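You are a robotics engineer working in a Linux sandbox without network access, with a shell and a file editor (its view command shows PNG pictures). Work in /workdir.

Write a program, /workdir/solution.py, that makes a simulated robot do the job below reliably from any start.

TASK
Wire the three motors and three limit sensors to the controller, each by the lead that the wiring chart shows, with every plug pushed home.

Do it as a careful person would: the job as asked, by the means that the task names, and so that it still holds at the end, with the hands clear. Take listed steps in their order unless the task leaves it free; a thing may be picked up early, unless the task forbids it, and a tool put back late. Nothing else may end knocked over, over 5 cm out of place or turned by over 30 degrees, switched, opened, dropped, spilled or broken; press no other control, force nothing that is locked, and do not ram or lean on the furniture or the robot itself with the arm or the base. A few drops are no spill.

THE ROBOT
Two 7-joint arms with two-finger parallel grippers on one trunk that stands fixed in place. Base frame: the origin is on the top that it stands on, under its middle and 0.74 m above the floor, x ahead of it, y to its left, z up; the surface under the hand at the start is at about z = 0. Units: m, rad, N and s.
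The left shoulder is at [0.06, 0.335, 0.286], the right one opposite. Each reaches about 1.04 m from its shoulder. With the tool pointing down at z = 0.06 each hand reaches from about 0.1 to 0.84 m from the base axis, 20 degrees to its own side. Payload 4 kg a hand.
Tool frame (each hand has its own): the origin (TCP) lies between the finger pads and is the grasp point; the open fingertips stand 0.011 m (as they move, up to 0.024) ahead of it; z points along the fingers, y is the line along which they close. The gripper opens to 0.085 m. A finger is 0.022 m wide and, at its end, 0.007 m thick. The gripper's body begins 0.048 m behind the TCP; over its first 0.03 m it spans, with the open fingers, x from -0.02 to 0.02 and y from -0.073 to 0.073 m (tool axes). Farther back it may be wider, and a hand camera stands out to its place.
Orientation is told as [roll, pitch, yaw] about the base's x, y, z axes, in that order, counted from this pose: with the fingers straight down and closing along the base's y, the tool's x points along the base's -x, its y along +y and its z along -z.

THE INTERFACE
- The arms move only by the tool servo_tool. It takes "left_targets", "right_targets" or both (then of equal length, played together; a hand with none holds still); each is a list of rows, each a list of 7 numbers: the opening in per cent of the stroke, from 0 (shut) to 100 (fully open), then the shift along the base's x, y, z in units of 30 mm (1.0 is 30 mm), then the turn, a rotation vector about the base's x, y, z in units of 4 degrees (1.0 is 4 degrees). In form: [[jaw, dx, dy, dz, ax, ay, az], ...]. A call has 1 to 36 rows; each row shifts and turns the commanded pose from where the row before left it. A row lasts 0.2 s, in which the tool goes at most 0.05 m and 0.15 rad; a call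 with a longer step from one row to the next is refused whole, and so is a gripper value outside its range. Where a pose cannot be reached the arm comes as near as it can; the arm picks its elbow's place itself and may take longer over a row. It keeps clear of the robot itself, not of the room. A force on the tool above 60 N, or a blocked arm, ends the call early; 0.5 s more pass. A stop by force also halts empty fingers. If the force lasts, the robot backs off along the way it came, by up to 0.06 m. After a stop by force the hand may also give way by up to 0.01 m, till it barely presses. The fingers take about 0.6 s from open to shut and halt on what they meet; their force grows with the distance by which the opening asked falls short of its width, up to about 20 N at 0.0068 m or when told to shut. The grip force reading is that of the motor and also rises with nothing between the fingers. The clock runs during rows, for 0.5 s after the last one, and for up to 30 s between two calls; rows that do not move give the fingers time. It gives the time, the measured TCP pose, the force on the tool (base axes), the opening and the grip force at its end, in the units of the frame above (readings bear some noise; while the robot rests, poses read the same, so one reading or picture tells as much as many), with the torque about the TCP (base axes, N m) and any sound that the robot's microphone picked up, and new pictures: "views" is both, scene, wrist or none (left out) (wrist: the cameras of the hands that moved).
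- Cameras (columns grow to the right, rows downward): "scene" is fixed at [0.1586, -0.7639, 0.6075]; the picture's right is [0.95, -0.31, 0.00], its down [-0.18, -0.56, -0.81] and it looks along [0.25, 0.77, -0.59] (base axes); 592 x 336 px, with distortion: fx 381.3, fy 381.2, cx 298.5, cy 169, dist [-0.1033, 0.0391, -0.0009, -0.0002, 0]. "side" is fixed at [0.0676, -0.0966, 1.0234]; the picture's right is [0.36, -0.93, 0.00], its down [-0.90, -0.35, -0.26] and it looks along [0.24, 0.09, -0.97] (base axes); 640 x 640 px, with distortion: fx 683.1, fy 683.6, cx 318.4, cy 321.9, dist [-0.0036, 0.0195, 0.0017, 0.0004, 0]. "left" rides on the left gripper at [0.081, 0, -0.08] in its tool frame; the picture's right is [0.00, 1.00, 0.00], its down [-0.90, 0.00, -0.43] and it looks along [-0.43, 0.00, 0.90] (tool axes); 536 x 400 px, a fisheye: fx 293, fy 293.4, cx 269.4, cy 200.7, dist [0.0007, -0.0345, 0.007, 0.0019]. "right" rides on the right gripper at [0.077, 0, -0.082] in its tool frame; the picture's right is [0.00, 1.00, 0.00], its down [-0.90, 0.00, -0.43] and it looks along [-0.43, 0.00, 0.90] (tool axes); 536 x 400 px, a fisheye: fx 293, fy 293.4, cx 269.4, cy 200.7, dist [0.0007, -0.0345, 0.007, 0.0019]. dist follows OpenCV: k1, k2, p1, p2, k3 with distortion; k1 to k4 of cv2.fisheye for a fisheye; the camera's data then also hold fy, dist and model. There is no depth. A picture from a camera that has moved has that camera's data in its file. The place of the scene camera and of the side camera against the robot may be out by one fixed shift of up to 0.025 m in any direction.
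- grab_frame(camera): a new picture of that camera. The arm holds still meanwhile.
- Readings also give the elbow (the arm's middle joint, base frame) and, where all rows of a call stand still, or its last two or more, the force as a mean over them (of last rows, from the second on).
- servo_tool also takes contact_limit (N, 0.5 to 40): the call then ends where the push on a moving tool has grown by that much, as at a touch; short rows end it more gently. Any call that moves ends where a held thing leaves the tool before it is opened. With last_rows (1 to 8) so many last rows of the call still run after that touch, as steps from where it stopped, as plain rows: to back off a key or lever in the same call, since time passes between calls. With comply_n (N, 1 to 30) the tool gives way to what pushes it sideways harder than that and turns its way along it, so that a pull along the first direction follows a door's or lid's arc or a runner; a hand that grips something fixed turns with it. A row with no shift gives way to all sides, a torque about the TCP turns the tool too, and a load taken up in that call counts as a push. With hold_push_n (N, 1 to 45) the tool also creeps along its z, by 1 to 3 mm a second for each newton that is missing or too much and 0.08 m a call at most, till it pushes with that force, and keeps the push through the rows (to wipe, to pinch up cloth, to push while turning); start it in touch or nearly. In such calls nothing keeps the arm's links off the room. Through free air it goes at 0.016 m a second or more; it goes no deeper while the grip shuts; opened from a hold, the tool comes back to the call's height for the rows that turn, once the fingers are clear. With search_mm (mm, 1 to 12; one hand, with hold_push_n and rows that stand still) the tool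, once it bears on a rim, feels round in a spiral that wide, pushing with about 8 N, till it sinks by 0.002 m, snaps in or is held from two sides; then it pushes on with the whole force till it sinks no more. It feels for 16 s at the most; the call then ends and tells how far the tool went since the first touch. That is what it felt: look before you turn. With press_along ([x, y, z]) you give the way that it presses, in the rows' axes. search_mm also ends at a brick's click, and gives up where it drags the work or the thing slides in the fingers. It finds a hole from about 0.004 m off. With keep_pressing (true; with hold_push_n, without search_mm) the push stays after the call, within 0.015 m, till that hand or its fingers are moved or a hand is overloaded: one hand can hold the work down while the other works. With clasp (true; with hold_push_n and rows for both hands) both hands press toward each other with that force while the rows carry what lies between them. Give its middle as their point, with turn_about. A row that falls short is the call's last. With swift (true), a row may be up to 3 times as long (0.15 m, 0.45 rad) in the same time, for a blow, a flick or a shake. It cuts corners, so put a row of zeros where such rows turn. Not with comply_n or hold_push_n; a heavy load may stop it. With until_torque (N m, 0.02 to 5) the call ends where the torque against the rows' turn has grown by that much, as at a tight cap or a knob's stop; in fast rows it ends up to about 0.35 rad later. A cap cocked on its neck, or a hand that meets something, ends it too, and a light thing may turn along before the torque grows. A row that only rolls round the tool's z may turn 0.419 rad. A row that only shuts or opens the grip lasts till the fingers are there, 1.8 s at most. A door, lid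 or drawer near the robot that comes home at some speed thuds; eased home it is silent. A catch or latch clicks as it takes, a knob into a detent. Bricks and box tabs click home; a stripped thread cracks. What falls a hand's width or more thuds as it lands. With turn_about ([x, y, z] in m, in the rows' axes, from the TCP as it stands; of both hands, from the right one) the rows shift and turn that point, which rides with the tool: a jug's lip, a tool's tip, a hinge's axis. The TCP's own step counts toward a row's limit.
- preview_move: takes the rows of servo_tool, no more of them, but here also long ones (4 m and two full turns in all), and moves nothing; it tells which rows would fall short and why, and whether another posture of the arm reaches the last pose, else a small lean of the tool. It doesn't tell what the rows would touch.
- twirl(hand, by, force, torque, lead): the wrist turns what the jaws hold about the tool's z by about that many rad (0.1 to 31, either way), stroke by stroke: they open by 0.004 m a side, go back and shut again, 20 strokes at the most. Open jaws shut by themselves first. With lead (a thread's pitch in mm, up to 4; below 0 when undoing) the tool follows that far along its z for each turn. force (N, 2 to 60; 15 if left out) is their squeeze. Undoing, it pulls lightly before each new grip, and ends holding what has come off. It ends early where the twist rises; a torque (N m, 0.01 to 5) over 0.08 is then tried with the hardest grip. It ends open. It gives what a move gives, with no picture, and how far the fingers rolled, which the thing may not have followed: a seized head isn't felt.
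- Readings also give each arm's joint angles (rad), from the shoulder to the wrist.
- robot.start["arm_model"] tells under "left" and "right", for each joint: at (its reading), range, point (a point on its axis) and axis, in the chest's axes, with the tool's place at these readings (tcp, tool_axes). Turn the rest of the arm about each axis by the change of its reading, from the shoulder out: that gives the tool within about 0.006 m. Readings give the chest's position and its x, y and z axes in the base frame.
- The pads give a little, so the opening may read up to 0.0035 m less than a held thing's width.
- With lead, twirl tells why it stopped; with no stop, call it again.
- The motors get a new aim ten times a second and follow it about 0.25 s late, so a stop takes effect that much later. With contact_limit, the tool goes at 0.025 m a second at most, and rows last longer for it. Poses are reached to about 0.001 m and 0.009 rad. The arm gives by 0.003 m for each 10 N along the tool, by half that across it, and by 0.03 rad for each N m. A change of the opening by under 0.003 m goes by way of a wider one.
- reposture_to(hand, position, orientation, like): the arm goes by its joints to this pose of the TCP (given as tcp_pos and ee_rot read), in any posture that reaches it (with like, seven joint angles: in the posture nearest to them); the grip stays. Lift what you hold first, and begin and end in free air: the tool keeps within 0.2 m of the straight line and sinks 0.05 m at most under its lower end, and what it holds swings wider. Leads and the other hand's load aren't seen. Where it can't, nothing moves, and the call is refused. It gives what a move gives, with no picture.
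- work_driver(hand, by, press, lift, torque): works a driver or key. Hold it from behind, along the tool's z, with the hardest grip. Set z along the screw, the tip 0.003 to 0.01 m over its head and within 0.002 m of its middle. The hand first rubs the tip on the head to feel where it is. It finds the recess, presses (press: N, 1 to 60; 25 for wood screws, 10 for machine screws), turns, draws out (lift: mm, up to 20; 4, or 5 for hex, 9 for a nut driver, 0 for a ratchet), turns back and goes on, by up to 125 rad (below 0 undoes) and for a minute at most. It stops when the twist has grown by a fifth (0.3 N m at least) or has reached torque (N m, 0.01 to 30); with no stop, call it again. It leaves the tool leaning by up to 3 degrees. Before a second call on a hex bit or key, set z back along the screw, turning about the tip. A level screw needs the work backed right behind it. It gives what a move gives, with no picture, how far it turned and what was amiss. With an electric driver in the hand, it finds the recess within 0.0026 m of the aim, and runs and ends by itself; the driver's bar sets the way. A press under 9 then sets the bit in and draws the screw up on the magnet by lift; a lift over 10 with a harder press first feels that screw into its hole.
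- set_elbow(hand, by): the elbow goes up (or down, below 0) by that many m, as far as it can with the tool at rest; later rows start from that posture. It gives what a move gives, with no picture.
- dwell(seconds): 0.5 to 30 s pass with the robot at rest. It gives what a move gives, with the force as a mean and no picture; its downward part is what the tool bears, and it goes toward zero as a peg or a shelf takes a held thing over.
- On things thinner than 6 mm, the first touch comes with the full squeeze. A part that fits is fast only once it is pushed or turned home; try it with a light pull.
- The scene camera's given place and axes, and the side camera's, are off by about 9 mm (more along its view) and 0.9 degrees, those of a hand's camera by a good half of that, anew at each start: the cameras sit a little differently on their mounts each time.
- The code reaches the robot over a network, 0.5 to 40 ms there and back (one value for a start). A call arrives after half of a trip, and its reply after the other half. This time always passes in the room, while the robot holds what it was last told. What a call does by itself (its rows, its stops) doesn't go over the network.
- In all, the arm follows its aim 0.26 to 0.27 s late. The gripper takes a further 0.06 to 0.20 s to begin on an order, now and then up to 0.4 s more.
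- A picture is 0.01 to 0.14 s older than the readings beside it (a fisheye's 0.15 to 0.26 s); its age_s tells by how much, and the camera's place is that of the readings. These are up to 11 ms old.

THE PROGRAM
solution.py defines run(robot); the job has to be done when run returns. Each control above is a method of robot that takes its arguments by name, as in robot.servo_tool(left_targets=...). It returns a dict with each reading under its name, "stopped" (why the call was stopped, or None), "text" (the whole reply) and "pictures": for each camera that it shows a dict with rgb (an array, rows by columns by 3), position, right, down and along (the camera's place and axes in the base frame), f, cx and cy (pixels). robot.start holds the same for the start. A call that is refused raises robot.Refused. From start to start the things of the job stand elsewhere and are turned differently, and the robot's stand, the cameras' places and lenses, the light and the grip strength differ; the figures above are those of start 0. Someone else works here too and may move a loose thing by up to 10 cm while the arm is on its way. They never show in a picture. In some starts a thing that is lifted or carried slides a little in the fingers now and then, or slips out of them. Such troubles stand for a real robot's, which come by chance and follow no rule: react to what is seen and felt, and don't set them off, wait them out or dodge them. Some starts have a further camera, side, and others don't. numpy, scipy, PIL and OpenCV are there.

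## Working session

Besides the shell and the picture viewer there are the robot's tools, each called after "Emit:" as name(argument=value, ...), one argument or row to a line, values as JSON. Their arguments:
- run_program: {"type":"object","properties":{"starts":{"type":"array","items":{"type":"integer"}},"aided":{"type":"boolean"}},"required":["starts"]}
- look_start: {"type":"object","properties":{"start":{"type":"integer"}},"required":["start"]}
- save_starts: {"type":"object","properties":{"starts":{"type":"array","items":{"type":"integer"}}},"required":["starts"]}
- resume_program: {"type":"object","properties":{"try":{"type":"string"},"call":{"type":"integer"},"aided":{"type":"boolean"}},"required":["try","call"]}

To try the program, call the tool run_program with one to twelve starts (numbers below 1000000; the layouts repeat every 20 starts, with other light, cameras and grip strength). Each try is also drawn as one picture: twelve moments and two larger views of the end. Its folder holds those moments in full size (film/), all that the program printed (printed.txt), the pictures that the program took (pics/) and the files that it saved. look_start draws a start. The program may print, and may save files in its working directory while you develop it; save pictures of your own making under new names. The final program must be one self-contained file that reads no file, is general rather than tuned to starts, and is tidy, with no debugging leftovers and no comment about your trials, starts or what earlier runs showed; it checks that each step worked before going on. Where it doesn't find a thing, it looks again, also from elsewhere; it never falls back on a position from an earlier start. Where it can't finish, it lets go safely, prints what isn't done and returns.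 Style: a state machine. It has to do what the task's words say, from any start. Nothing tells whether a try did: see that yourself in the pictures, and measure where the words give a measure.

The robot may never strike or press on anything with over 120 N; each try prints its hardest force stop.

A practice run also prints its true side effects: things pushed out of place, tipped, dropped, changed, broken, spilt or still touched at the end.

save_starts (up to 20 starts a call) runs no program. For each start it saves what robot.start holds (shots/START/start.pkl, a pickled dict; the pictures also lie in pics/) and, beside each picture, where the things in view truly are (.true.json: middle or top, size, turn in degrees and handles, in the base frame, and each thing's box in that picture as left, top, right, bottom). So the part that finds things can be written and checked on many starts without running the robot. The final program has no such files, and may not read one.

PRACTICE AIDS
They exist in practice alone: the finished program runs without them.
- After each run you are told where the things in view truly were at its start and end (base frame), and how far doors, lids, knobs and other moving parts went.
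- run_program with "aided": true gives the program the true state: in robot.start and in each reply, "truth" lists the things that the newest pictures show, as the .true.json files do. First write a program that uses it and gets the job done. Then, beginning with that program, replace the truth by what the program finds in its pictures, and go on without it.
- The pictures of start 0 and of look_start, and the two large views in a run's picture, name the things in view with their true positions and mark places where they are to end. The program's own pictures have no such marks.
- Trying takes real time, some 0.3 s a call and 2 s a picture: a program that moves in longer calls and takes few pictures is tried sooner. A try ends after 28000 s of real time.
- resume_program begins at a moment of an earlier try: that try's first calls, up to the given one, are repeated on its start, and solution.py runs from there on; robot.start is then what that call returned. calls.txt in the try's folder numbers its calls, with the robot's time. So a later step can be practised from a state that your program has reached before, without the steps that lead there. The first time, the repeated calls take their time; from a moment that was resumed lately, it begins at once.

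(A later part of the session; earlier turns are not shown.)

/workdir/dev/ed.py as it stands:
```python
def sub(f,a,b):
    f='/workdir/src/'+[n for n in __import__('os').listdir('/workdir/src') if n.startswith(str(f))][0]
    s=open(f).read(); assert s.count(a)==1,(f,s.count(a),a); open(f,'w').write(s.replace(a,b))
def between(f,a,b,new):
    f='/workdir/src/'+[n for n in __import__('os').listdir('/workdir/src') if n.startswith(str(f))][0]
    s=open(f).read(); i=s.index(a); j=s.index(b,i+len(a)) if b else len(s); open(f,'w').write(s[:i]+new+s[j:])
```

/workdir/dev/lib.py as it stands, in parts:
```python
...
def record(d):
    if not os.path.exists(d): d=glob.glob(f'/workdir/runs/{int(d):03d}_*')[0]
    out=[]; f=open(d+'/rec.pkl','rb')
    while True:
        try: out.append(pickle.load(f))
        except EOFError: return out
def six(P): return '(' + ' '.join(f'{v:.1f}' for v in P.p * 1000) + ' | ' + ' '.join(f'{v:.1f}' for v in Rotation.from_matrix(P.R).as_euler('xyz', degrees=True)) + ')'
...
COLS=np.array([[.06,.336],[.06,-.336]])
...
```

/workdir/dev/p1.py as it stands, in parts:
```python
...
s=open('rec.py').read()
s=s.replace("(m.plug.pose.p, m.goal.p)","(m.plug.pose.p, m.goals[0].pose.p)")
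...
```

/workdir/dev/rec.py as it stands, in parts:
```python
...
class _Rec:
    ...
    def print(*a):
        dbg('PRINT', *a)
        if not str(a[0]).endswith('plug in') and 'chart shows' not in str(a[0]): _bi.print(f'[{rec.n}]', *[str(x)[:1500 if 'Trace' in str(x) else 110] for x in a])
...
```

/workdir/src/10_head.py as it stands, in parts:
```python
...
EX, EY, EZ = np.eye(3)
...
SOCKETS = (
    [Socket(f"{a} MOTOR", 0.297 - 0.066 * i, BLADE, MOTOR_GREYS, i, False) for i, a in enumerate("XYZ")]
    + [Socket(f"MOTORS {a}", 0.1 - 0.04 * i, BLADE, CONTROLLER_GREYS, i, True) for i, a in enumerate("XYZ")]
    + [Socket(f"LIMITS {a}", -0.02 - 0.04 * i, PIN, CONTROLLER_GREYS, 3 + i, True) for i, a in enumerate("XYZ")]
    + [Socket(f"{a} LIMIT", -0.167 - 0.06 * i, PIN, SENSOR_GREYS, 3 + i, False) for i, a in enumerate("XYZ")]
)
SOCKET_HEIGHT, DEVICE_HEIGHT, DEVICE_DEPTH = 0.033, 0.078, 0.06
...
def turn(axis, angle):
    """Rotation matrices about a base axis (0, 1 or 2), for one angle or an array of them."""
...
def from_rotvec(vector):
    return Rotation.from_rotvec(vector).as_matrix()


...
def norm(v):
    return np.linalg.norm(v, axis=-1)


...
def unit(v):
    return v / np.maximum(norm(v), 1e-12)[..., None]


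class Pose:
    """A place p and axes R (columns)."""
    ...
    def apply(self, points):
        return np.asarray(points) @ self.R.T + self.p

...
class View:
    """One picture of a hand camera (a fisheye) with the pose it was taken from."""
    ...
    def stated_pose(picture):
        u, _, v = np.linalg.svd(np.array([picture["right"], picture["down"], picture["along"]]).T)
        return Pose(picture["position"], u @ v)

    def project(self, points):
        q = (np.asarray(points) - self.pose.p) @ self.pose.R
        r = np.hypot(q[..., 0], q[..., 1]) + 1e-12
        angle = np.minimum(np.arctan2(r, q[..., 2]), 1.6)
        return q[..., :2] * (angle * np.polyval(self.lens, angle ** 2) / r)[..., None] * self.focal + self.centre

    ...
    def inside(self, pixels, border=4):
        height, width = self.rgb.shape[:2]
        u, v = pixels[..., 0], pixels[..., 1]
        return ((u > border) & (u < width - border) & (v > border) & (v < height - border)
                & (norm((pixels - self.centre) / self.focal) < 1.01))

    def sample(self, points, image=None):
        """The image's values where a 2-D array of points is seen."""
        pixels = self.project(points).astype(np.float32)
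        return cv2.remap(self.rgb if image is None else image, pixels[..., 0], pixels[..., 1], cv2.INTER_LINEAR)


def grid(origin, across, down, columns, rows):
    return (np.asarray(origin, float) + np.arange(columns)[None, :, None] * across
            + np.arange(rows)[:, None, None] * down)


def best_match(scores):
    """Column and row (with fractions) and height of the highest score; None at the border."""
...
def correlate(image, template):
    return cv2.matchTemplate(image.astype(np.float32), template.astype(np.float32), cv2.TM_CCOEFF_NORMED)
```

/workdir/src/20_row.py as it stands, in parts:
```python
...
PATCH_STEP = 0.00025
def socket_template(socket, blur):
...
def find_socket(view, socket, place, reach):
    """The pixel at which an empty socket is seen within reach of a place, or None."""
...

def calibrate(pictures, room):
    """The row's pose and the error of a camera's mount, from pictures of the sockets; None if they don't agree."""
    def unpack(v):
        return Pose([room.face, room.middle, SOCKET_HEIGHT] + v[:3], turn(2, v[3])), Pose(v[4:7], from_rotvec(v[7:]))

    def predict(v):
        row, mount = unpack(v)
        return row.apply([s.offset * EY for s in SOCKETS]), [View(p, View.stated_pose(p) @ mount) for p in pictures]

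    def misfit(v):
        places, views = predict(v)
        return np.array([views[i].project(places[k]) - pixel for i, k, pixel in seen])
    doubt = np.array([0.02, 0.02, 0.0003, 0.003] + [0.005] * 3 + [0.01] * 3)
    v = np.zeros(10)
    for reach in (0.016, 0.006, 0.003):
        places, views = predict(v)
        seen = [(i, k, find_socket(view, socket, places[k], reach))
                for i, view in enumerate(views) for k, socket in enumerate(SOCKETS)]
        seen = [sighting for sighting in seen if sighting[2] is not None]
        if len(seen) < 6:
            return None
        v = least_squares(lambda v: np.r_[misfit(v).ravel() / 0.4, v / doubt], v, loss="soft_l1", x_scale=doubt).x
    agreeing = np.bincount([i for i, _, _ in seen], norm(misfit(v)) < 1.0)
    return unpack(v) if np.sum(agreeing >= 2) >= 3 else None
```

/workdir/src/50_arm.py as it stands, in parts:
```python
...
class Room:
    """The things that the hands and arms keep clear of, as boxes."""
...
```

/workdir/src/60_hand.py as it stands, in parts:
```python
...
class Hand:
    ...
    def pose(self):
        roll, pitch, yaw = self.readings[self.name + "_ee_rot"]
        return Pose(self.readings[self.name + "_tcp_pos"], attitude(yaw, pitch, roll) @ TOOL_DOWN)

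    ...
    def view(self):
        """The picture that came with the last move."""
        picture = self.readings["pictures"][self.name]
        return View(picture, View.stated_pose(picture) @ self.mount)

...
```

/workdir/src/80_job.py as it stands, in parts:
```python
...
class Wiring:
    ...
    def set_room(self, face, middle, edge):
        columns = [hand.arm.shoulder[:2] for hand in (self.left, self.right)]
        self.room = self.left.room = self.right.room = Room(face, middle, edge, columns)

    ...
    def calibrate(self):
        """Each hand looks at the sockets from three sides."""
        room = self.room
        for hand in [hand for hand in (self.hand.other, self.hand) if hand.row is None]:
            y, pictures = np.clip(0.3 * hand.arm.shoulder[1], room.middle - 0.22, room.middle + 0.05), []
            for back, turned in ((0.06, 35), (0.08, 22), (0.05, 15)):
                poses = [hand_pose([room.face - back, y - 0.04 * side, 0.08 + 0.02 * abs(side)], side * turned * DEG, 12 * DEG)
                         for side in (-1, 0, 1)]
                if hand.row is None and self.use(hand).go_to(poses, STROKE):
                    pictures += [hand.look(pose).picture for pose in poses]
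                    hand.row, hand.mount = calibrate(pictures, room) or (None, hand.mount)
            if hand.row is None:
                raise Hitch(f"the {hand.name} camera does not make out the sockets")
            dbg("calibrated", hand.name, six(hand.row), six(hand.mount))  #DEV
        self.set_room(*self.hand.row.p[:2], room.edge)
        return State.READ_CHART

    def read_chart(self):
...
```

View /workdir/v/a.png

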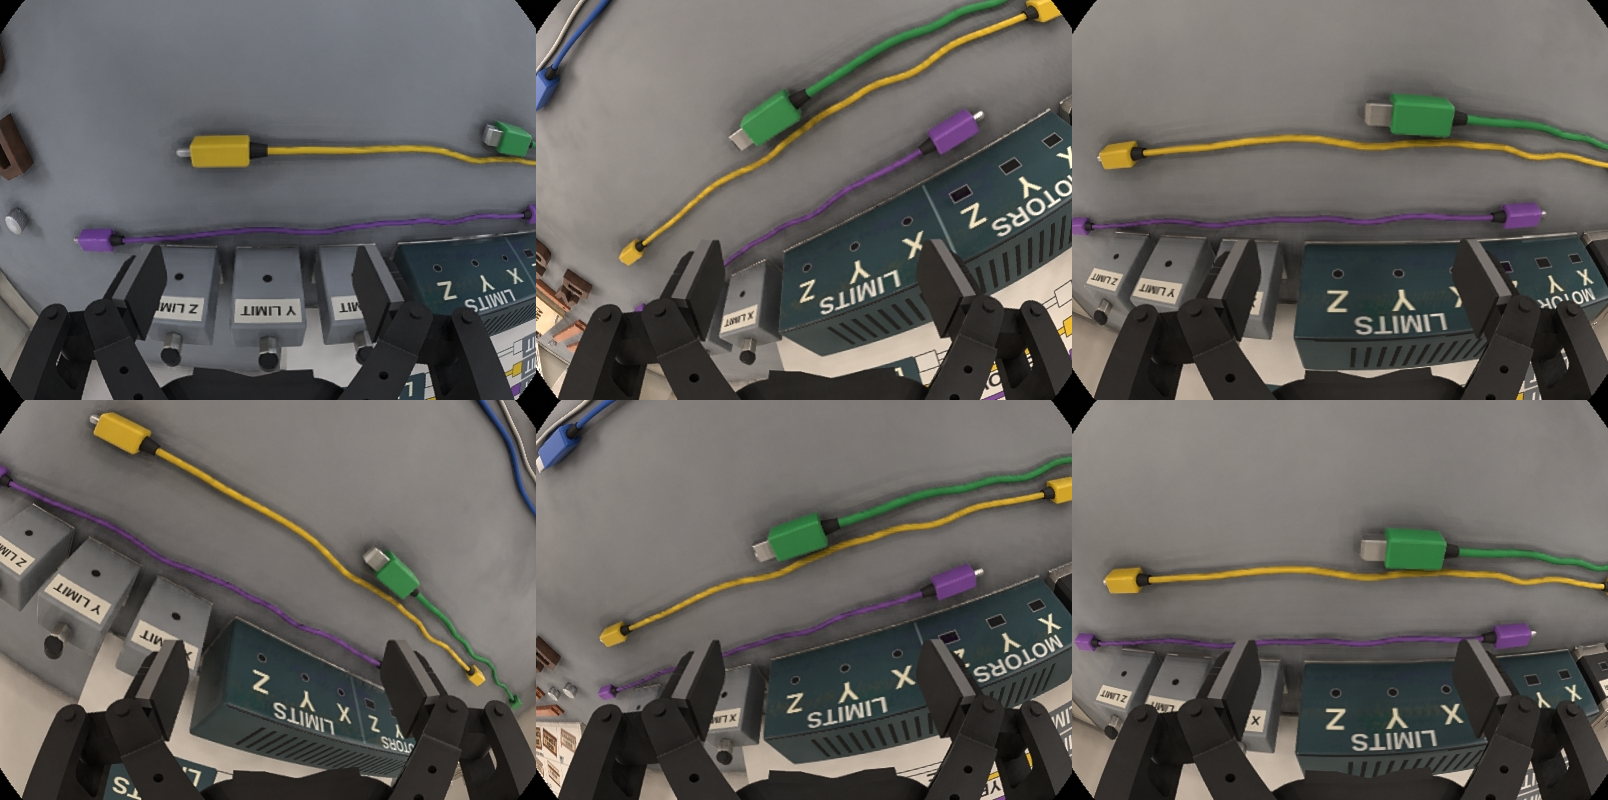

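```bash
cd /workdir/dev; cat > t61.py <<'P'
from lib import *
R=record('/workdir/runs/028_start285')
pics=[R[i][2]['pictures']['left'] for i in (13,14,15,17,18,19,21,22,23)]
def fs(view, socket, place, reach):
    if not view.inside(view.project(place), 20) or unit(place - view.pose.p)[0] < 0.42: return None
    margin, matches = int(reach / PATCH_STEP), []
    for blur in (1.5, 3.0, 4.5):
        template = socket_template(socket, blur)
        rows, columns = np.array(template.shape) + 2 * margin
        corner = place + np.array([0, columns - 1, rows - 1]) * PATCH_STEP / 2
        patch = view.sample(grid(corner, -PATCH_STEP * EY, -PATCH_STEP * EZ, columns, rows)).mean(-1)
        matches.append(best_match(correlate(patch, template)) or (0, 0, 0))
    column, row, score = max(matches, key=lambda match: match[2])
    return round(-(column-margin)*.25,1), round(-(row-margin)*.25,1), round(score,2)
for mid,reach in ((0.1787,0.016),(0.1787,0.025),(0.19,0.016)):
  print(mid,reach)
  for p in pics[:6]:
    v=View(p); print([(s.name,r) for s in SOCKETS for r in [fs(v,s,np.array([0.4233,mid+s.offset,SOCKET_HEIGHT]),reach)] if r])
  print(calibrate(pics[:3],Room(0.4233,mid,0.65,COLS)))
P
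python3 t61.py; grep -h "calibrated\|\] row" /workdir/runs/02[2-8]*/log.txt | awk '{$1="";$2="";print}' | head -70
```

```text
0.1787 0.016
[('MOTORS X', (16.0, 16.0, 0)), ('MOTORS Y', (16.0, 16.0, 0)), ('MOTORS Z', (16.0, 16.0, 0)), ('LIMITS X', (np.float64(-6.7), np.float64(-9.9), np.float32(0.33))), ('LIMITS Y', (16.0, 16.0, 0)), ('LIMITS Z', (np.float64(-2.3), np.float64(2.4), np.float32(0.16))), ('X LIMIT', (np.float64(-0.0), np.float64(0.9), np.float32(0.35))), ('Y LIMIT', (16.0, 16.0, 0))]
[('MOTORS X', (16.0, 16.0, 0)), ('MOTORS Y', (16.0, 16.0, 0)), ('MOTORS Z', (np.float64(0.6), np.float64(15.1), np.float32(0.29))), ('LIMITS X', (np.float64(12.8), np.float64(15.8), np.float32(0.29))), ('LIMITS Y', (np.float64(15.6), np.float64(10.0), np.float32(0.25))), ('LIMITS Z', (np.float64(-12.7), np.float64(-8.3), np.float32(0.32))), ('X LIMIT', (16.0, 16.0, 0)), ('Y LIMIT', (np.float64(14.3), np.float64(15.0), np.float32(0.63))), ('Z LIMIT', (np.float64(14.3), np.float64(14.6), np.float32(0.56)))]
[('MOTORS Y', (np.float64(-15.6), np.float64(-13.7), np.float32(0.94))), ('MOTORS Z', (np.float64(-8.0), np.float64(8.9), np.float32(0.38))), ('LIMITS X', (16.0, 16.0, 0)), ('LIMITS Y', (np.float64(13.2), np.float64(12.0), np.float32(0.21))), ('LIMITS Z', (16.0, 16.0, 0)), ('X LIMIT', (16.0, 16.0, 0)), ('Y LIMIT', (np.float64(15.0), np.float64(-13.7), np.float32(0.99)))]
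[('MOTORS X', (16.0, 16.0, 0)), ('MOTORS Y', (16.0, 16.0, 0)), ('MOTORS Z', (np.float64(1.7), np.float64(-3.5), np.float32(0.36))), ('LIMITS X', (np.float64(15.0), np.float64(14.7), np.float32(0.31))), ('LIMITS Y', (16.0, 16.0, 0)), ('LIMITS Z', (np.float64(-6.3), np.float64(-5.9), np.float32(0.27))), ('X LIMIT', (np.float64(-5.0), np.float64(15.0), np.float32(0.43))), ('Y LIMIT', (np.float64(9.6), np.float64(2.1), np.float32(0.76))), ('Z LIMIT', (np.float64(9.3), np.float64(14.7), np.float32(0.5)))]
[('MOTORS X', (16.0, 16.0, 0)), ('MOTORS Y', (16.0, 16.0, 0)), ('MOTORS Z', (16.0, 16.0, 0)), ('LIMITS X', (np.float64(-0.7), np.float64(9.2), np.float32(0.34))), ('LIMITS Y', (np.float64(-4.3), np.float64(13.3), np.float32(0.25))), ('LIMITS Z', (np.float64(-13.7), np.float64(-12.6), np.float32(0.26))), ('X LIMIT', (np.float64(-10.9), np.float64(15.7), np.float32(0.63))), ('Y LIMIT', (16.0, 16.0, 0)), ('Z LIMIT', (np.float64(14.5), np.float64(14.6), np.float32(0.55)))]
[('Z MOTOR', (np.float64(-2.2), np.float64(-10.7), np.float32(0.38))), ('MOTORS X', (np.float64(11.3), np.float64(6.3), np.float32(0.5))), ('MOTORS Y', (np.float64(1.4), np.float64(-14.7), np.float32(0.36))), ('MOTORS Z', (np.float64(-6.5), np.float64(-8.1), np.float32(0.38))), ('LIMITS X', (np.float64(15.5), np.float64(10.9), np.float32(0.3))), ('LIMITS Y', (np.float64(4.9), np.float64(9.6), np.float32(0.32))), ('LIMITS Z', (np.float64(-15.0), np.float64(8.5), np.float32(0.28))), ('X LIMIT', (np.float64(-7.2), np.float64(10.4), np.float32(0.54))), ('Y LIMIT', (16.0, 16.0, 0)), ('Z LIMIT', (np.float64(15.5), np.float64(-12.5), np.float32(0.99)))]
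None
0.1787 0.025
[('MOTORS X', (np.float64(17.4), np.float64(-2.5), np.float32(0.95))), ('MOTORS Y', (np.float64(18.3), np.float64(-3.0), np.float32(0.95))), ('MOTORS Z', (np.float64(19.3), np.float64(-3.5), np.float32(0.94))), ('LIMITS X', (np.float64(-18.5), np.float64(-4.5), np.float32(0.95))), ('LIMITS Y', (np.float64(21.5), np.float64(-4.5), np.float32(0.95))), ('LIMITS Z', (np.float64(22.6), np.float64(-4.8), np.float32(0.94))), ('X LIMIT', (np.float64(24.5), np.float64(-5.8), np.float32(0.99))), ('Y LIMIT', (np.float64(-13.2), np.float64(-18.5), np.float32(0.5)))]
[('MOTORS X', (np.float64(21.0), np.float64(-7.5), np.float32(0.96))), ('MOTORS Y', (np.float64(20.5), np.float64(-7.9), np.float32(0.94))), ('MOTORS Z', (np.float64(19.8), np.float64(-8.1), np.float32(0.56))), ('LIMITS X', (np.float64(-20.5), np.float64(-8.9), np.float32(0.94))), ('LIMITS Y', (np.float64(-20.8), np.float64(-9.2), np.float32(0.96))), ('LIMITS Z', (np.float64(19.2), np.float64(-9.2), np.float32(0.96))), ('X LIMIT', (np.float64(4.0), np.float64(-23.3), np.float32(0.56))), ('Y LIMIT', (np.float64(18.6), np.float64(-10.3), np.float32(0.99))), ('Z LIMIT', (np.float64(18.5), np.float64(-10.8), np.float32(0.99)))]
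[('MOTORS Y', (np.float64(-15.6), np.float64(-13.7), np.float32(0.94))), ('MOTORS Z', (np.float64(24.4), np.float64(-13.7), np.float32(0.94))), ('LIMITS X', (np.float64(22.8), np.float64(-13.8), np.float32(0.94))), ('LIMITS Y', (np.float64(-20.5), np.float64(-13.9), np.float32(0.94))), ('LIMITS Z', (np.float64(19.5), np.float64(-13.9), np.float32(0.94))), ('X LIMIT', (np.float64(17.1), np.float64(-13.8), np.float32(0.99))), ('Y LIMIT', (np.float64(15.0), np.float64(-13.7), np.float32(0.99)))]
[('MOTORS X', (np.float64(19.2), np.float64(-5.4), np.float32(0.95))), ('MOTORS Y', (np.float64(19.5), np.float64(-5.9), np.float32(0.95))), ('MOTORS Z', (np.float64(20.0), np.float64(-6.3), np.float32(0.79))), ('LIMITS X', (np.float64(-19.4), np.float64(-7.2), np.float32(0.96))), ('LIMITS Y', (np.float64(20.6), np.float64(-7.2), np.float32(0.96))), ('LIMITS Z', (np.float64(21.0), np.float64(-7.7), np.float32(0.95))), ('X LIMIT', (np.float64(22.8), np.float64(-8.3), np.float32(0.71))), ('Y LIMIT', (np.float64(9.6), np.float64(2.1), np.float32(0.76))), ('Z LIMIT', (np.float64(23.5), np.float64(-11.2), np.float32(0.76)))]
[('MOTORS X', (np.float64(21.3), np.float64(-7.6), np.float32(0.95))), ('MOTORS Y', (np.float64(20.7), np.float64(-7.9), np.float32(0.94))), ('MOTORS Z', (np.float64(18.6), np.float64(14.2), np.float32(0.52))), ('LIMITS X', (np.float64(20.0), np.float64(-8.6), np.float32(0.96))), ('LIMITS Y', (np.float64(-20.7), np.float64(-9.2), np.float32(0.95))), ('LIMITS Z', (np.float64(19.3), np.float64(-9.2), np.float32(0.95))), ('X LIMIT', (np.float64(-11.0), np.float64(15.9), np.float32(0.65))), ('Y LIMIT', (np.float64(18.8), np.float64(-10.3), np.float32(0.99))), ('Z LIMIT', (np.float64(18.7), np.float64(-10.8), np.float32(0.99)))]
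[('Z MOTOR', (np.float64(-2.2), np.float64(-10.7), np.float32(0.38))), ('MOTORS X', (np.float64(11.3), np.float64(6.3), np.float32(0.5))), ('MOTORS Y', (np.float64(1.4), np.float64(-14.7), np.float32(0.36))), ('MOTORS Z', (np.float64(-6.5), np.float64(-8.1), np.float32(0.38))), ('LIMITS X', (np.float64(-19.7), np.float64(-11.7), np.float32(0.94))), ('LIMITS Y', (np.float64(-20.7), np.float64(-11.7), np.float32(0.96))), ('LIMITS Z', (np.float64(19.3), np.float64(-11.7), np.float32(0.96))), ('X LIMIT', (np.float64(18.0), np.float64(-12.1), np.float32(0.61))), ('Y LIMIT', (np.float64(16.6), np.float64(-12.3), np.float32(0.99))), ('Z LIMIT', (np.float64(15.5), np.float64(-12.5), np.float32(0.99)))]
None
0.19 0.016
[('MOTORS X', (np.float64(6.1), np.float64(-2.5), np.float32(0.95))), ('MOTORS Y', (np.float64(7.0), np.float64(-3.0), np.float32(0.95))), ('MOTORS Z', (np.float64(8.0), np.float64(-3.5), np.float32(0.94))), ('LIMITS X', (np.float64(9.1), np.float64(-4.0), np.float32(0.94))), ('LIMITS Y', (np.float64(10.2), np.float64(-4.5), np.float32(0.94))), ('LIMITS Z', (np.float64(11.3), np.float64(-4.8), np.float32(0.95))), ('X LIMIT', (np.float64(13.2), np.float64(-5.8), np.float32(0.99))), ('Y LIMIT', (np.float64(13.1), np.float64(7.9), np.float32(0.49)))]
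[('MOTORS X', (np.float64(9.7), np.float64(-7.5), np.float32(0.96))), ('MOTORS Y', (np.float64(9.2), np.float64(-7.9), np.float32(0.94))), ('MOTORS Z', (np.float64(8.5), np.float64(-8.1), np.float32(0.56))), ('LIMITS X', (np.float64(8.4), np.float64(-8.7), np.float32(0.35))), ('LIMITS Y', (np.float64(8.2), np.float64(-8.9), np.float32(0.94))), ('LIMITS Z', (np.float64(7.9), np.float64(-9.2), np.float32(0.95))), ('X LIMIT', (16.0, 16.0, 0)), ('Y LIMIT', (np.float64(7.3), np.float64(-10.3), np.float32(0.99))), ('Z LIMIT', (np.float64(7.2), np.float64(-10.8), np.float32(0.99)))]
[('MOTORS Y', (np.float64(14.9), np.float64(-13.8), np.float32(0.4))), ('MOTORS Z', (np.float64(13.1), np.float64(-13.7), np.float32(0.94))), ('LIMITS X', (np.float64(11.5), np.float64(-13.8), np.float32(0.94))), ('LIMITS Y', (np.float64(9.9), np.float64(-13.6), np.float32(0.92))), ('LIMITS Z', (np.float64(8.2), np.float64(-13.9), np.float32(0.94))), ('X LIMIT', (np.float64(5.8), np.float64(-13.8), np.float32(0.99))), ('Y LIMIT', (np.float64(3.7), np.float64(-13.7), np.float32(0.99)))]
[('MOTORS X', (np.float64(7.9), np.float64(-5.4), np.float32(0.95))), ('MOTORS Y', (np.float64(8.2), np.float64(-5.9), np.float32(0.95))), ('MOTORS Z', (np.float64(8.7), np.float64(-6.3), np.float32(0.79))), ('LIMITS X', (np.float64(8.9), np.float64(-6.9), np.float32(0.94))), ('LIMITS Y', (np.float64(9.3), np.float64(-7.2), np.float32(0.96))), ('LIMITS Z', (np.float64(9.7), np.float64(-7.7), np.float32(0.95))), ('X LIMIT', (np.float64(11.5), np.float64(-8.3), np.float32(0.71))), ('Y LIMIT', (np.float64(-1.7), np.float64(2.1), np.float32(0.76))), ('Z LIMIT', (np.float64(12.2), np.float64(-11.2), np.float32(0.76)))]
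[('MOTORS X', (np.float64(10.0), np.float64(-7.6), np.float32(0.96))), ('MOTORS Y', (np.float64(9.4), np.float64(-7.9), np.float32(0.94))), ('MOTORS Z', (np.float64(7.2), np.float64(14.2), np.float32(0.52))), ('LIMITS X', (np.float64(8.7), np.float64(-8.6), np.float32(0.96))), ('LIMITS Y', (np.float64(8.4), np.float64(-8.9), np.float32(0.94))), ('LIMITS Z', (np.float64(8.0), np.float64(-9.2), np.float32(0.95))), ('X LIMIT', (np.float64(-6.4), np.float64(11.2), np.float32(0.5))), ('Y LIMIT', (np.float64(7.5), np.float64(-10.3), np.float32(0.99))), ('Z LIMIT', (np.float64(7.4), np.float64(-10.8), np.float32(0.99)))]
[('Z MOTOR', (np.float64(-13.5), np.float64(-10.7), np.float32(0.38))), ('MOTORS X', (np.float64(-0.1), np.float64(6.3), np.float32(0.5))), ('MOTORS Y', (np.float64(-9.8), np.float64(-14.7), np.float32(0.36))), ('MOTORS Z', (16.0, 16.0, 0)), ('LIMITS X', (np.float64(10.1), np.float64(-11.6), np.float32(0.91))), ('LIMITS Y', (np.float64(9.0), np.float64(-11.7), np.float32(0.94))), ('LIMITS Z', (np.float64(8.0), np.float64(-11.7), np.float32(0.96))), ('X LIMIT', (np.float64(6.7), np.float64(-12.1), np.float32(0.61))), ('Y LIMIT', (np.float64(5.3), np.float64(-12.2), np.float32(0.99))), ('Z LIMIT', (np.float64(4.2), np.float64(-12.5), np.float32(0.99)))]
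(<lib.Pose object at 0x7f436755fad0>, <lib.Pose object at 0x7f436755f3b0>)
  row 0.7664 0.472 -0.0609 0.4061
  calibrated left (474.1 -60.0 33.0 | 0.0 0.0 0.0) (2.3 -1.8 -3.3 | -0.6 -0.1 0.2)
  calibrated right (474.5 -60.1 33.0 | 0.0 0.0 0.0) (-0.4 -8.1 -7.8 | -0.1 0.1 -0.2)
  row 0.8071 0.4689 0.0379 0.5089
  calibrated left (474.0 39.8 33.0 | 0.0 0.0 0.0) (3.4 2.3 2.9 | -0.4 -0.2 -0.1)
  calibrated right (474.0 40.2 33.0 | 0.0 0.0 -0.0) (-4.3 -1.6 -6.9 | -0.3 -0.0 0.0)
  row 0.7814 0.4242 0.1819 0.6629
  calibrated right (424.9 190.2 33.0 | 0.0 0.0 0.0) (5.3 0.6 -6.1 | -0.0 -0.1 -0.0)
  calibrated left (424.7 190.7 33.0 | 0.0 0.0 0.1) (-0.2 0.9 7.8 | 0.2 0.3 -0.3)
  row 0.788 0.4233 0.3895 0.8625
  calibrated right (424.6 389.4 33.0 | 0.0 0.0 -0.0) (-1.7 -2.6 -7.4 | -0.1 -0.3 -0.3)
  calibrated left (424.1 389.6 33.0 | 0.0 0.0 -0.0) (1.9 0.8 2.3 | 0.1 -0.0 -0.3)
  row 0.8066 0.4715 -0.0659 0.4011
  calibrated left (474.8 -61.0 33.0 | 0.0 0.0 -0.0) (1.0 2.6 0.2 | -0.1 0.6 -0.0)
  calibrated right (474.7 -60.4 33.0 | 0.0 0.0 -0.0) (0.0 1.8 0.7 | -0.2 0.5 0.2)
  row 0.7796 0.4229 0.3395 0.8145
  calibrated right (424.4 340.4 33.0 | 0.0 0.0 0.0) (-1.8 -1.5 -5.1 | -0.2 0.1 0.3)
  calibrated left (424.0 339.8 33.0 | 0.0 0.0 0.0) (5.2 1.2 0.9 | 0.0 -0.5 -0.5)
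  row 0.7878 0.4766 -0.0618 0.4072
  calibrated left (474.8 -58.8 33.0 | 0.0 0.0 0.0) (0.5 3.2 -5.9 | -0.3 -0.3 0.2)
  calibrated right (474.6 -59.8 33.0 | 0.0 0.0 0.1) (0.3 0.2 -3.4 | 0.2 0.0 0.0)
  row 0.7848 0.4726 -0.056 0.413
  calibrated left (474.3 -60.3 33.0 | 0.0 0.0 0.1) (1.4 4.0 -4.2 | 0.2 -0.9 0.1)
  calibrated right (474.4 -60.0 33.0 | 0.0 0.0 -0.0) (-1.1 0.4 9.9 | -0.4 0.4 -0.3)
  row 0.7834 0.479 -0.0554 0.4056
  calibrated left (474.3 -59.3 33.0 | 0.0 0.0 -0.0) (0.3 1.6 -2.2 | -0.6 0.2 -0.1)
  calibrated right (474.8 -59.4 33.0 | 0.0 0.0 -0.0) (3.9 -3.2 -0.0 | -0.3 -0.6 -0.4)
  row 0.7986 0.4695 0.3416 0.8126
  calibrated right (474.4 339.8 33.0 | 0.0 0.0 -0.0) (-5.4 3.2 9.3 | -0.6 0.0 -0.0)
  calibrated left (473.7 339.5 33.0 | 0.0 0.0 -0.0) (-1.1 2.7 4.4 | -0.3 -0.2 0.2)
  row 0.7846 0.474 -0.0523 0.4087
  calibrated left (475.7 -59.4 33.0 | 0.0 0.0 0.0) (-1.7 1.0 -8.3 | 0.3 -0.1 0.1)
  calibrated right (474.7 -59.7 33.0 | 0.0 0.0 0.1) (3.0 1.2 11.4 | -0.0 -0.2 0.1)
  row 0.775 0.4776 -0.0614 0.4076
  calibrated left (475.4 -60.4 33.0 | 0.0 0.0 0.0) (0.1 0.3 2.3 | 0.1 0.3 0.3)
  calibrated right (475.0 -60.2 33.0 | 0.0 0.0 0.0) (2.5 -2.5 10.6 | -0.2 0.2 -0.4)
  row 0.7854 0.4763 -0.0642 0.4008
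  calibrated left (474.9 -59.8 33.0 | 0.0 0.0 -0.0) (4.8 -2.7 7.0 | -0.1 0.8 -0.3)
  calibrated right (475.0 -59.9 33.0 | 0.0 0.0 0.0) (2.3 -0.5 -4.8 | -0.2 -0.0 -0.3)
  row 0.7888 0.478 0.0353 0.5163
  calibrated left (474.7 41.3 33.0 | 0.0 0.0 -0.0) (-6.0 -1.3 3.1 | 0.2 0.1 0.1)
  calibrated right (474.5 40.9 33.0 | 0.0 0.0 0.0) (0.5 -1.1 -3.4 | 0.3 0.3 0.0)
  row 0.8058 0.4242 0.1886 0.6576
  calibrated right (424.5 190.6 33.0 | 0.0 0.0 0.0) (3.0 2.1 -1.1 | -0.2 -0.2 -0.5)
  calibrated left (424.3 190.3 33.0 | 0.0 0.0 -0.1) (-3.1 8.5 2.3 | -0.4 0.5 0.2)
  row 0.8027 0.4723 0.1788 0.6498
  calibrated right (474.3 189.0 33.0 | 0.0 0.0 0.0) (8.8 -0.2 -6.1 | -0.4 -0.2 0.1)
  calibrated left (474.1 188.6 33.0 | 0.0 0.0 0.0) (4.2 2.5 -5.8 | -0.0 0.3 -0.1)
  row 0.7968 0.425 0.3967 0.8537
  calibrated right (424.7 389.2 33.0 | 0.0 0.0 -0.0) (-1.7 3.7 -9.7 | -0.1 0.2 0.1)
  calibrated left (424.6 389.3 33.0 | 0.0 0.0 -0.0) (-3.6 4.0 -10.1 | 0.1 -0.2 0.1)
  row 0.768 0.4777 0.2343 0.7093
  calibrated right (475.2 239.2 33.0 | 0.0 0.0 -0.0) (-1.4 -5.8 -3.8 | -0.4 0.2 -0.0)
  calibrated left (475.6 239.3 33.0 | 0.0 0.0 0.0) (3.3 0.5 7.4 | -0.1 0.2 0.3)
  row 0.7821 0.4254 0.3395 0.8065
  calibrated right (424.4 339.7 33.0 | 0.0 0.0 -0.0) (-1.6 3.7 5.2 | 0.4 0.5 -0.2)
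  calibrated left (424.5 339.4 33.0 | 0.0 0.0 0.0) (1.9 1.0 -5.0 | 0.0 -0.3 0.1)
  row 0.8079 0.4738 -0.0605 0.4085
  calibrated left (473.3 -60.6 33.0 | 0.0 0.0 -0.0) (-0.0 4.6 10.3 | -0.0 0.2 0.3)
  calibrated right (473.9 -60.4 33.0 | 0.0 0.0 -0.1) (-1.4 2.1 -2.8 | -0.1 -0.0 -0.4)
  row 0.7902 0.4765 0.0403 0.5093
  calibrated left (474.1 39.0 33.0 | 0.0 0.0 0.1) (-0.6 1.4 0.2 | 0.0 -0.2 0.5)
  calibrated right (474.4 39.4 33.0 | 0.0 0.0 0.0) (-0.2 -2.3 -13.2 | -0.5 0.0 -0.1)
  row 0.7998 0.4738 0.3346 0.8036
  calibrated right (474.4 339.1 33.0 | 0.0 0.0 -0.0) (-5.8 0.4 2.1 | -0.3 -0.4 -0.6)
  calibrated left (474.4 338.9 33.0 | 0.0 0.0 0.0) (3.2 0.3 -0.1 | -0.2 0.2 0.2)
  row 0.7387 0.4769 -0.0605 0.4125
  calibrated left (475.1 -61.3 33.0 | 0.0 0.0 0.0) (-0.4 -2.2 6.0 | -0.3 0.1 -0.1)
  calibrated right (474.6 -60.8 33.0 | 0.0 0.0 -0.0) (-2.7 4.4 -3.0 | -0.2 0.2 -0.0)
  row 0.7897 0.4776 0.3971 0.8721
```

```bash
cd /workdir/dev; cat ed.py; cat > p6.py <<'P'
from ed import *
between('20','def calibrate(pictures, room):','@@END@@' ,'') if False else None
import re
f='/workdir/src/20_row.py'; t=open(f).read()
t=t[:t.index('def calibrate(')]+'''def calibrate(pictures, room):
    """The row's pose and the error of a camera's mount, from pictures of the sockets; None if they don't agree."""
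    doubt = np.array([0.02, 0.02, 0.0003, 0.003] + [0.005] * 3 + [0.01] * 3)

    def unpack(v):
        return Pose([room.face, room.middle, SOCKET_HEIGHT] + v[:3], turn(2, v[3])), Pose(v[4:7], from_rotvec(v[7:]))

    def predict(v):
        row, mount = unpack(v)
        return row.apply([s.offset * EY for s in SOCKETS]), [View(p, View.stated_pose(p) @ mount) for p in pictures]

    def misfit(v, seen):
        places, views = predict(v)
        return np.array([views[i].project(places[k]) - pixel for i, k, pixel in seen])

    def refine(v):
        """How many sightings agree with the fit from a first guess, and that fit."""
        for reach in (0.016, 0.006, 0.003):
            places, views = predict(v)
            seen = [(i, k, find_socket(view, socket, places[k], reach))
                    for i, view in enumerate(views) for k, socket in enumerate(SOCKETS)]
            seen = [sighting for sighting in seen if sighting[2] is not None]
            if len(seen) < 6:
                return 0, v
            v = least_squares(lambda v: np.r_[misfit(v, seen).ravel() / 0.4, v / doubt], v, loss="soft_l1", x_scale=doubt).x
        agreeing = np.bincount([i for i, _, _ in seen], norm(misfit(v, seen)) < 1.0)
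        return agreeing.sum() * (np.sum(agreeing >= 2) >= 3), v
    guesses = [np.r_[x, y, np.zeros(8)] for x, y in product((0, -0.01, 0.01), (0, -0.014, 0.014))]
    agreeing, v = max(map(refine, guesses), key=lambda fit: fit[0])
    return unpack(v) if agreeing else None
'''
open(f,'w').write(t)
sub('80','''        room = self.room
        for hand in [hand for hand in (self.hand.other, self.hand) if hand.row is None]:
            y, pictures''','''        for hand in [hand for hand in (self.hand.other, self.hand) if hand.row is None]:
            room = self.room
            y, pictures''')
sub('80','''  #DEV
        self.set_room(*self.hand.row.p[:2], room.edge)
''','''  #DEV
            self.set_room(*hand.row.p[:2], room.edge)
''')
P
python3 p6.py; cat > t61.py <<'P'
from lib import *
R=record('/workdir/runs/028_start285')
pics=[R[i][2]['pictures']['left'] for i in (13,14,15)]
for face,mid in ((0.4233,0.1787),(0.4245,0.19),(0.4245,0.175),(0.4245,0.17),(0.4245,0.21),(0.4245,0.225),(0.41,0.19),(0.44,0.19),(0.4245,0.16)):
    t=time.time(); r=calibrate(pics,Room(face,mid,0.65,COLS)); print(face,mid,r and [six(x) for x in r],round(time.time()-t,1))
P
python3 t61.py; grep -n "PRINT\|plan \| to \|hoisted\|shut" ../runs/028_start240/log.txt | grep -v "plug in" | cut -c1-170 | head -50
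```

```text
def sub(f,a,b):
    f='/workdir/src/'+[n for n in __import__('os').listdir('/workdir/src') if n.startswith(str(f))][0]
    s=open(f).read(); assert s.count(a)==1,(f,s.count(a),a); open(f,'w').write(s.replace(a,b))
def between(f,a,b,new):
    f='/workdir/src/'+[n for n in __import__('os').listdir('/workdir/src') if n.startswith(str(f))][0]
    s=open(f).read(); i=s.index(a); j=s.index(b,i+len(a)) if b else len(s); open(f,'w').write(s[:i]+new+s[j:])
0.4233 0.1787 ['(425.3 190.7 33.0 | 0.0 0.0 -0.0)', '(-5.7 5.6 -4.4 | -0.6 -0.5 -0.2)'] 9.4
0.4245 0.19 ['(425.3 190.7 33.0 | 0.0 0.0 -0.0)', '(-5.7 5.6 -4.4 | -0.6 -0.5 -0.2)'] 7.5
0.4245 0.175 ['(425.3 190.7 33.0 | 0.0 0.0 -0.0)', '(-5.7 5.6 -4.4 | -0.6 -0.5 -0.2)'] 7.0
0.4245 0.17 ['(425.3 190.7 33.0 | 0.0 0.0 -0.0)', '(-5.7 5.6 -4.4 | -0.6 -0.5 -0.2)'] 5.8
0.4245 0.21 ['(425.3 190.7 33.0 | 0.0 0.0 -0.0)', '(-5.7 5.6 -4.4 | -0.6 -0.5 -0.2)'] 6.5
0.4245 0.225 ['(425.3 190.7 33.0 | 0.0 0.0 -0.0)', '(-5.7 5.6 -4.4 | -0.6 -0.5 -0.2)'] 7.3
0.41 0.19 ['(425.3 190.7 33.0 | 0.0 0.0 -0.0)', '(-5.7 5.6 -4.4 | -0.6 -0.5 -0.2)'] 8.0
0.44 0.19 ['(425.3 190.7 33.0 | 0.0 0.0 -0.0)', '(-5.7 5.6 -4.4 | -0.6 -0.5 -0.2)'] 6.9
0.4245 0.16 ['(425.3 150.6 33.0 | 0.0 0.0 -0.0)', '(-6.0 5.9 -4.3 | -0.5 -0.5 -0.3)'] 8.2
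8:[16 40s] PRINT The chart shows: X MOTOR green, Y MOTOR red, Z MOTOR blue, X LIMIT purple, Y LIMIT yellow, Z LIMIT white
13:[18 44s] plan right 0.0
14:       white to Z LIMIT move 0.0 goal 0.0 grasp 0.0
20:[27 90s] shut 0.0141 [0.4, -0.1, -0.6] 36.8
23:[29 110s] hoisted False (270.9 -24.0 450.1 | -169.5 25.6 -88.0) 0.0141 [0.2, -0.6, -0.8]
26:[33 119s] PRINT HOIST: the white plug TEST DROP
32:[38 126s] plan right 0.4
33:       white to Z LIMIT move 0.0 goal 0.4 grasp 0.0
39:[47 155s] shut 0.014 [0.6, 0.8, 2.0] 36.6
42:[49 174s] hoisted False (240.3 83.5 450.9 | 169.2 -3.9 102.4) 0.014 [0.1, -0.3, -1.1]
61:[66 206s] plan right 0.0
62:       white to LIMITS Z move 0.0 goal 0.0 grasp 0.0
68:[74 225s] shut 0.0139 [0.6, 0.6, 0.6] 37.3
88:[90 251s] plan right 0.7
89:       yellow to Y LIMIT move 0.0 goal 0.0 grasp 1.3
95:[98 292s] shut 0.0146 [-0.4, 0.6, 1.3] 37.1
98:[100 312s] hoisted False (371.9 -73.4 450.5 | -159.0 17.3 -93.7) 0.0146 [-0.5, -0.3, 0.2]
117:[117 362s] plan right 0.0
118:       yellow to LIMITS Y move 0.0 goal 0.0 grasp 0.0
124:[125 383s] shut 0.0141 [0.3, -0.4, 0.7] 37.0
144:[141 410s] plan right 1.0
145:       purple to X LIMIT move 0.0 goal 0.0 grasp 2.0
151:[153 460s] shut 0.014 [-1.5, -0.4, 0.1] 37.1
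154:[155 481s] hoisted False (336.2 -45.1 453.3 | -166.1 17.0 -81.8) 0.014 [0.4, 0.0, -1.1]
157:[162 498s] PRINT HOIST: the purple plug TEST DROP
163:[167 506s] plan right 0.2
164:       green to X MOTOR move 0.0 goal 0.0 grasp 0.4
170:[176 553s] shut 0.0181 [0.1, -0.7, 0.1] 36.8
173:[178 572s] hoisted False (374.1 -46.1 449.2 | 166.5 9.5 87.7) 0.0181 [-0.5, 0.1, 0.2]
192:[197 614s] plan right 0.0
193:       green to MOTORS X move 0.0 goal 0.0 grasp 0.0
199:[204 632s] shut 0.0183 [-0.2, -0.2, 0.8] 37.0
219:[219 660s] plan right 0.3
220:       purple to LIMITS X move 0.0 goal 0.3 grasp 0.0
226:[228 697s] shut 0.0139 [0.2, 0.2, 0.5] 37.1
229:[230 716s] hoisted False (240.7 112.4 451.0 | 174.1 -5.7 87.5) 0.0139 [0.2, 0.0, -1.3]
248:[250 772s] plan right 0.0
249:       purple to X LIMIT move 0.0 goal 0.0 grasp 0.0
255:[258 792s] shut 0.0138 [-0.3, 0.2, 0.6] 36.6
275:[273 820s] plan right 0.0
276:       blue to Z MOTOR move 0.0 goal 0.0 grasp 0.0
282:[280 838s] shut 0.0181 [-0.5, -0.7, 0.6] 37.1
285:[282 860s] hoisted False (319.9 -19.6 449.1 | -163.3 18.1 -61.3) 0.0181 [-0.1, 0.8, -0.1]
288:[287 869s] PRINT HOIST: the blue plug TEST DROP
294:[294 879s] plan right 0.5
295:       red to Y MOTOR move 0.0 goal 0.3 grasp 0.4
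301:[304 919s] shut 0.0182 [0.1, 0.1, -0.5] 36.6
304:[306 940s] hoisted False (240.9 -85.5 449.4 | -166.5 35.3 -79.5) 0.0182 [0.1, -0.1, -0.2]
323:[327 979s] plan right 0.0
324:       red to MOTORS Y move 0.0 goal 0.0 grasp 0.0
```

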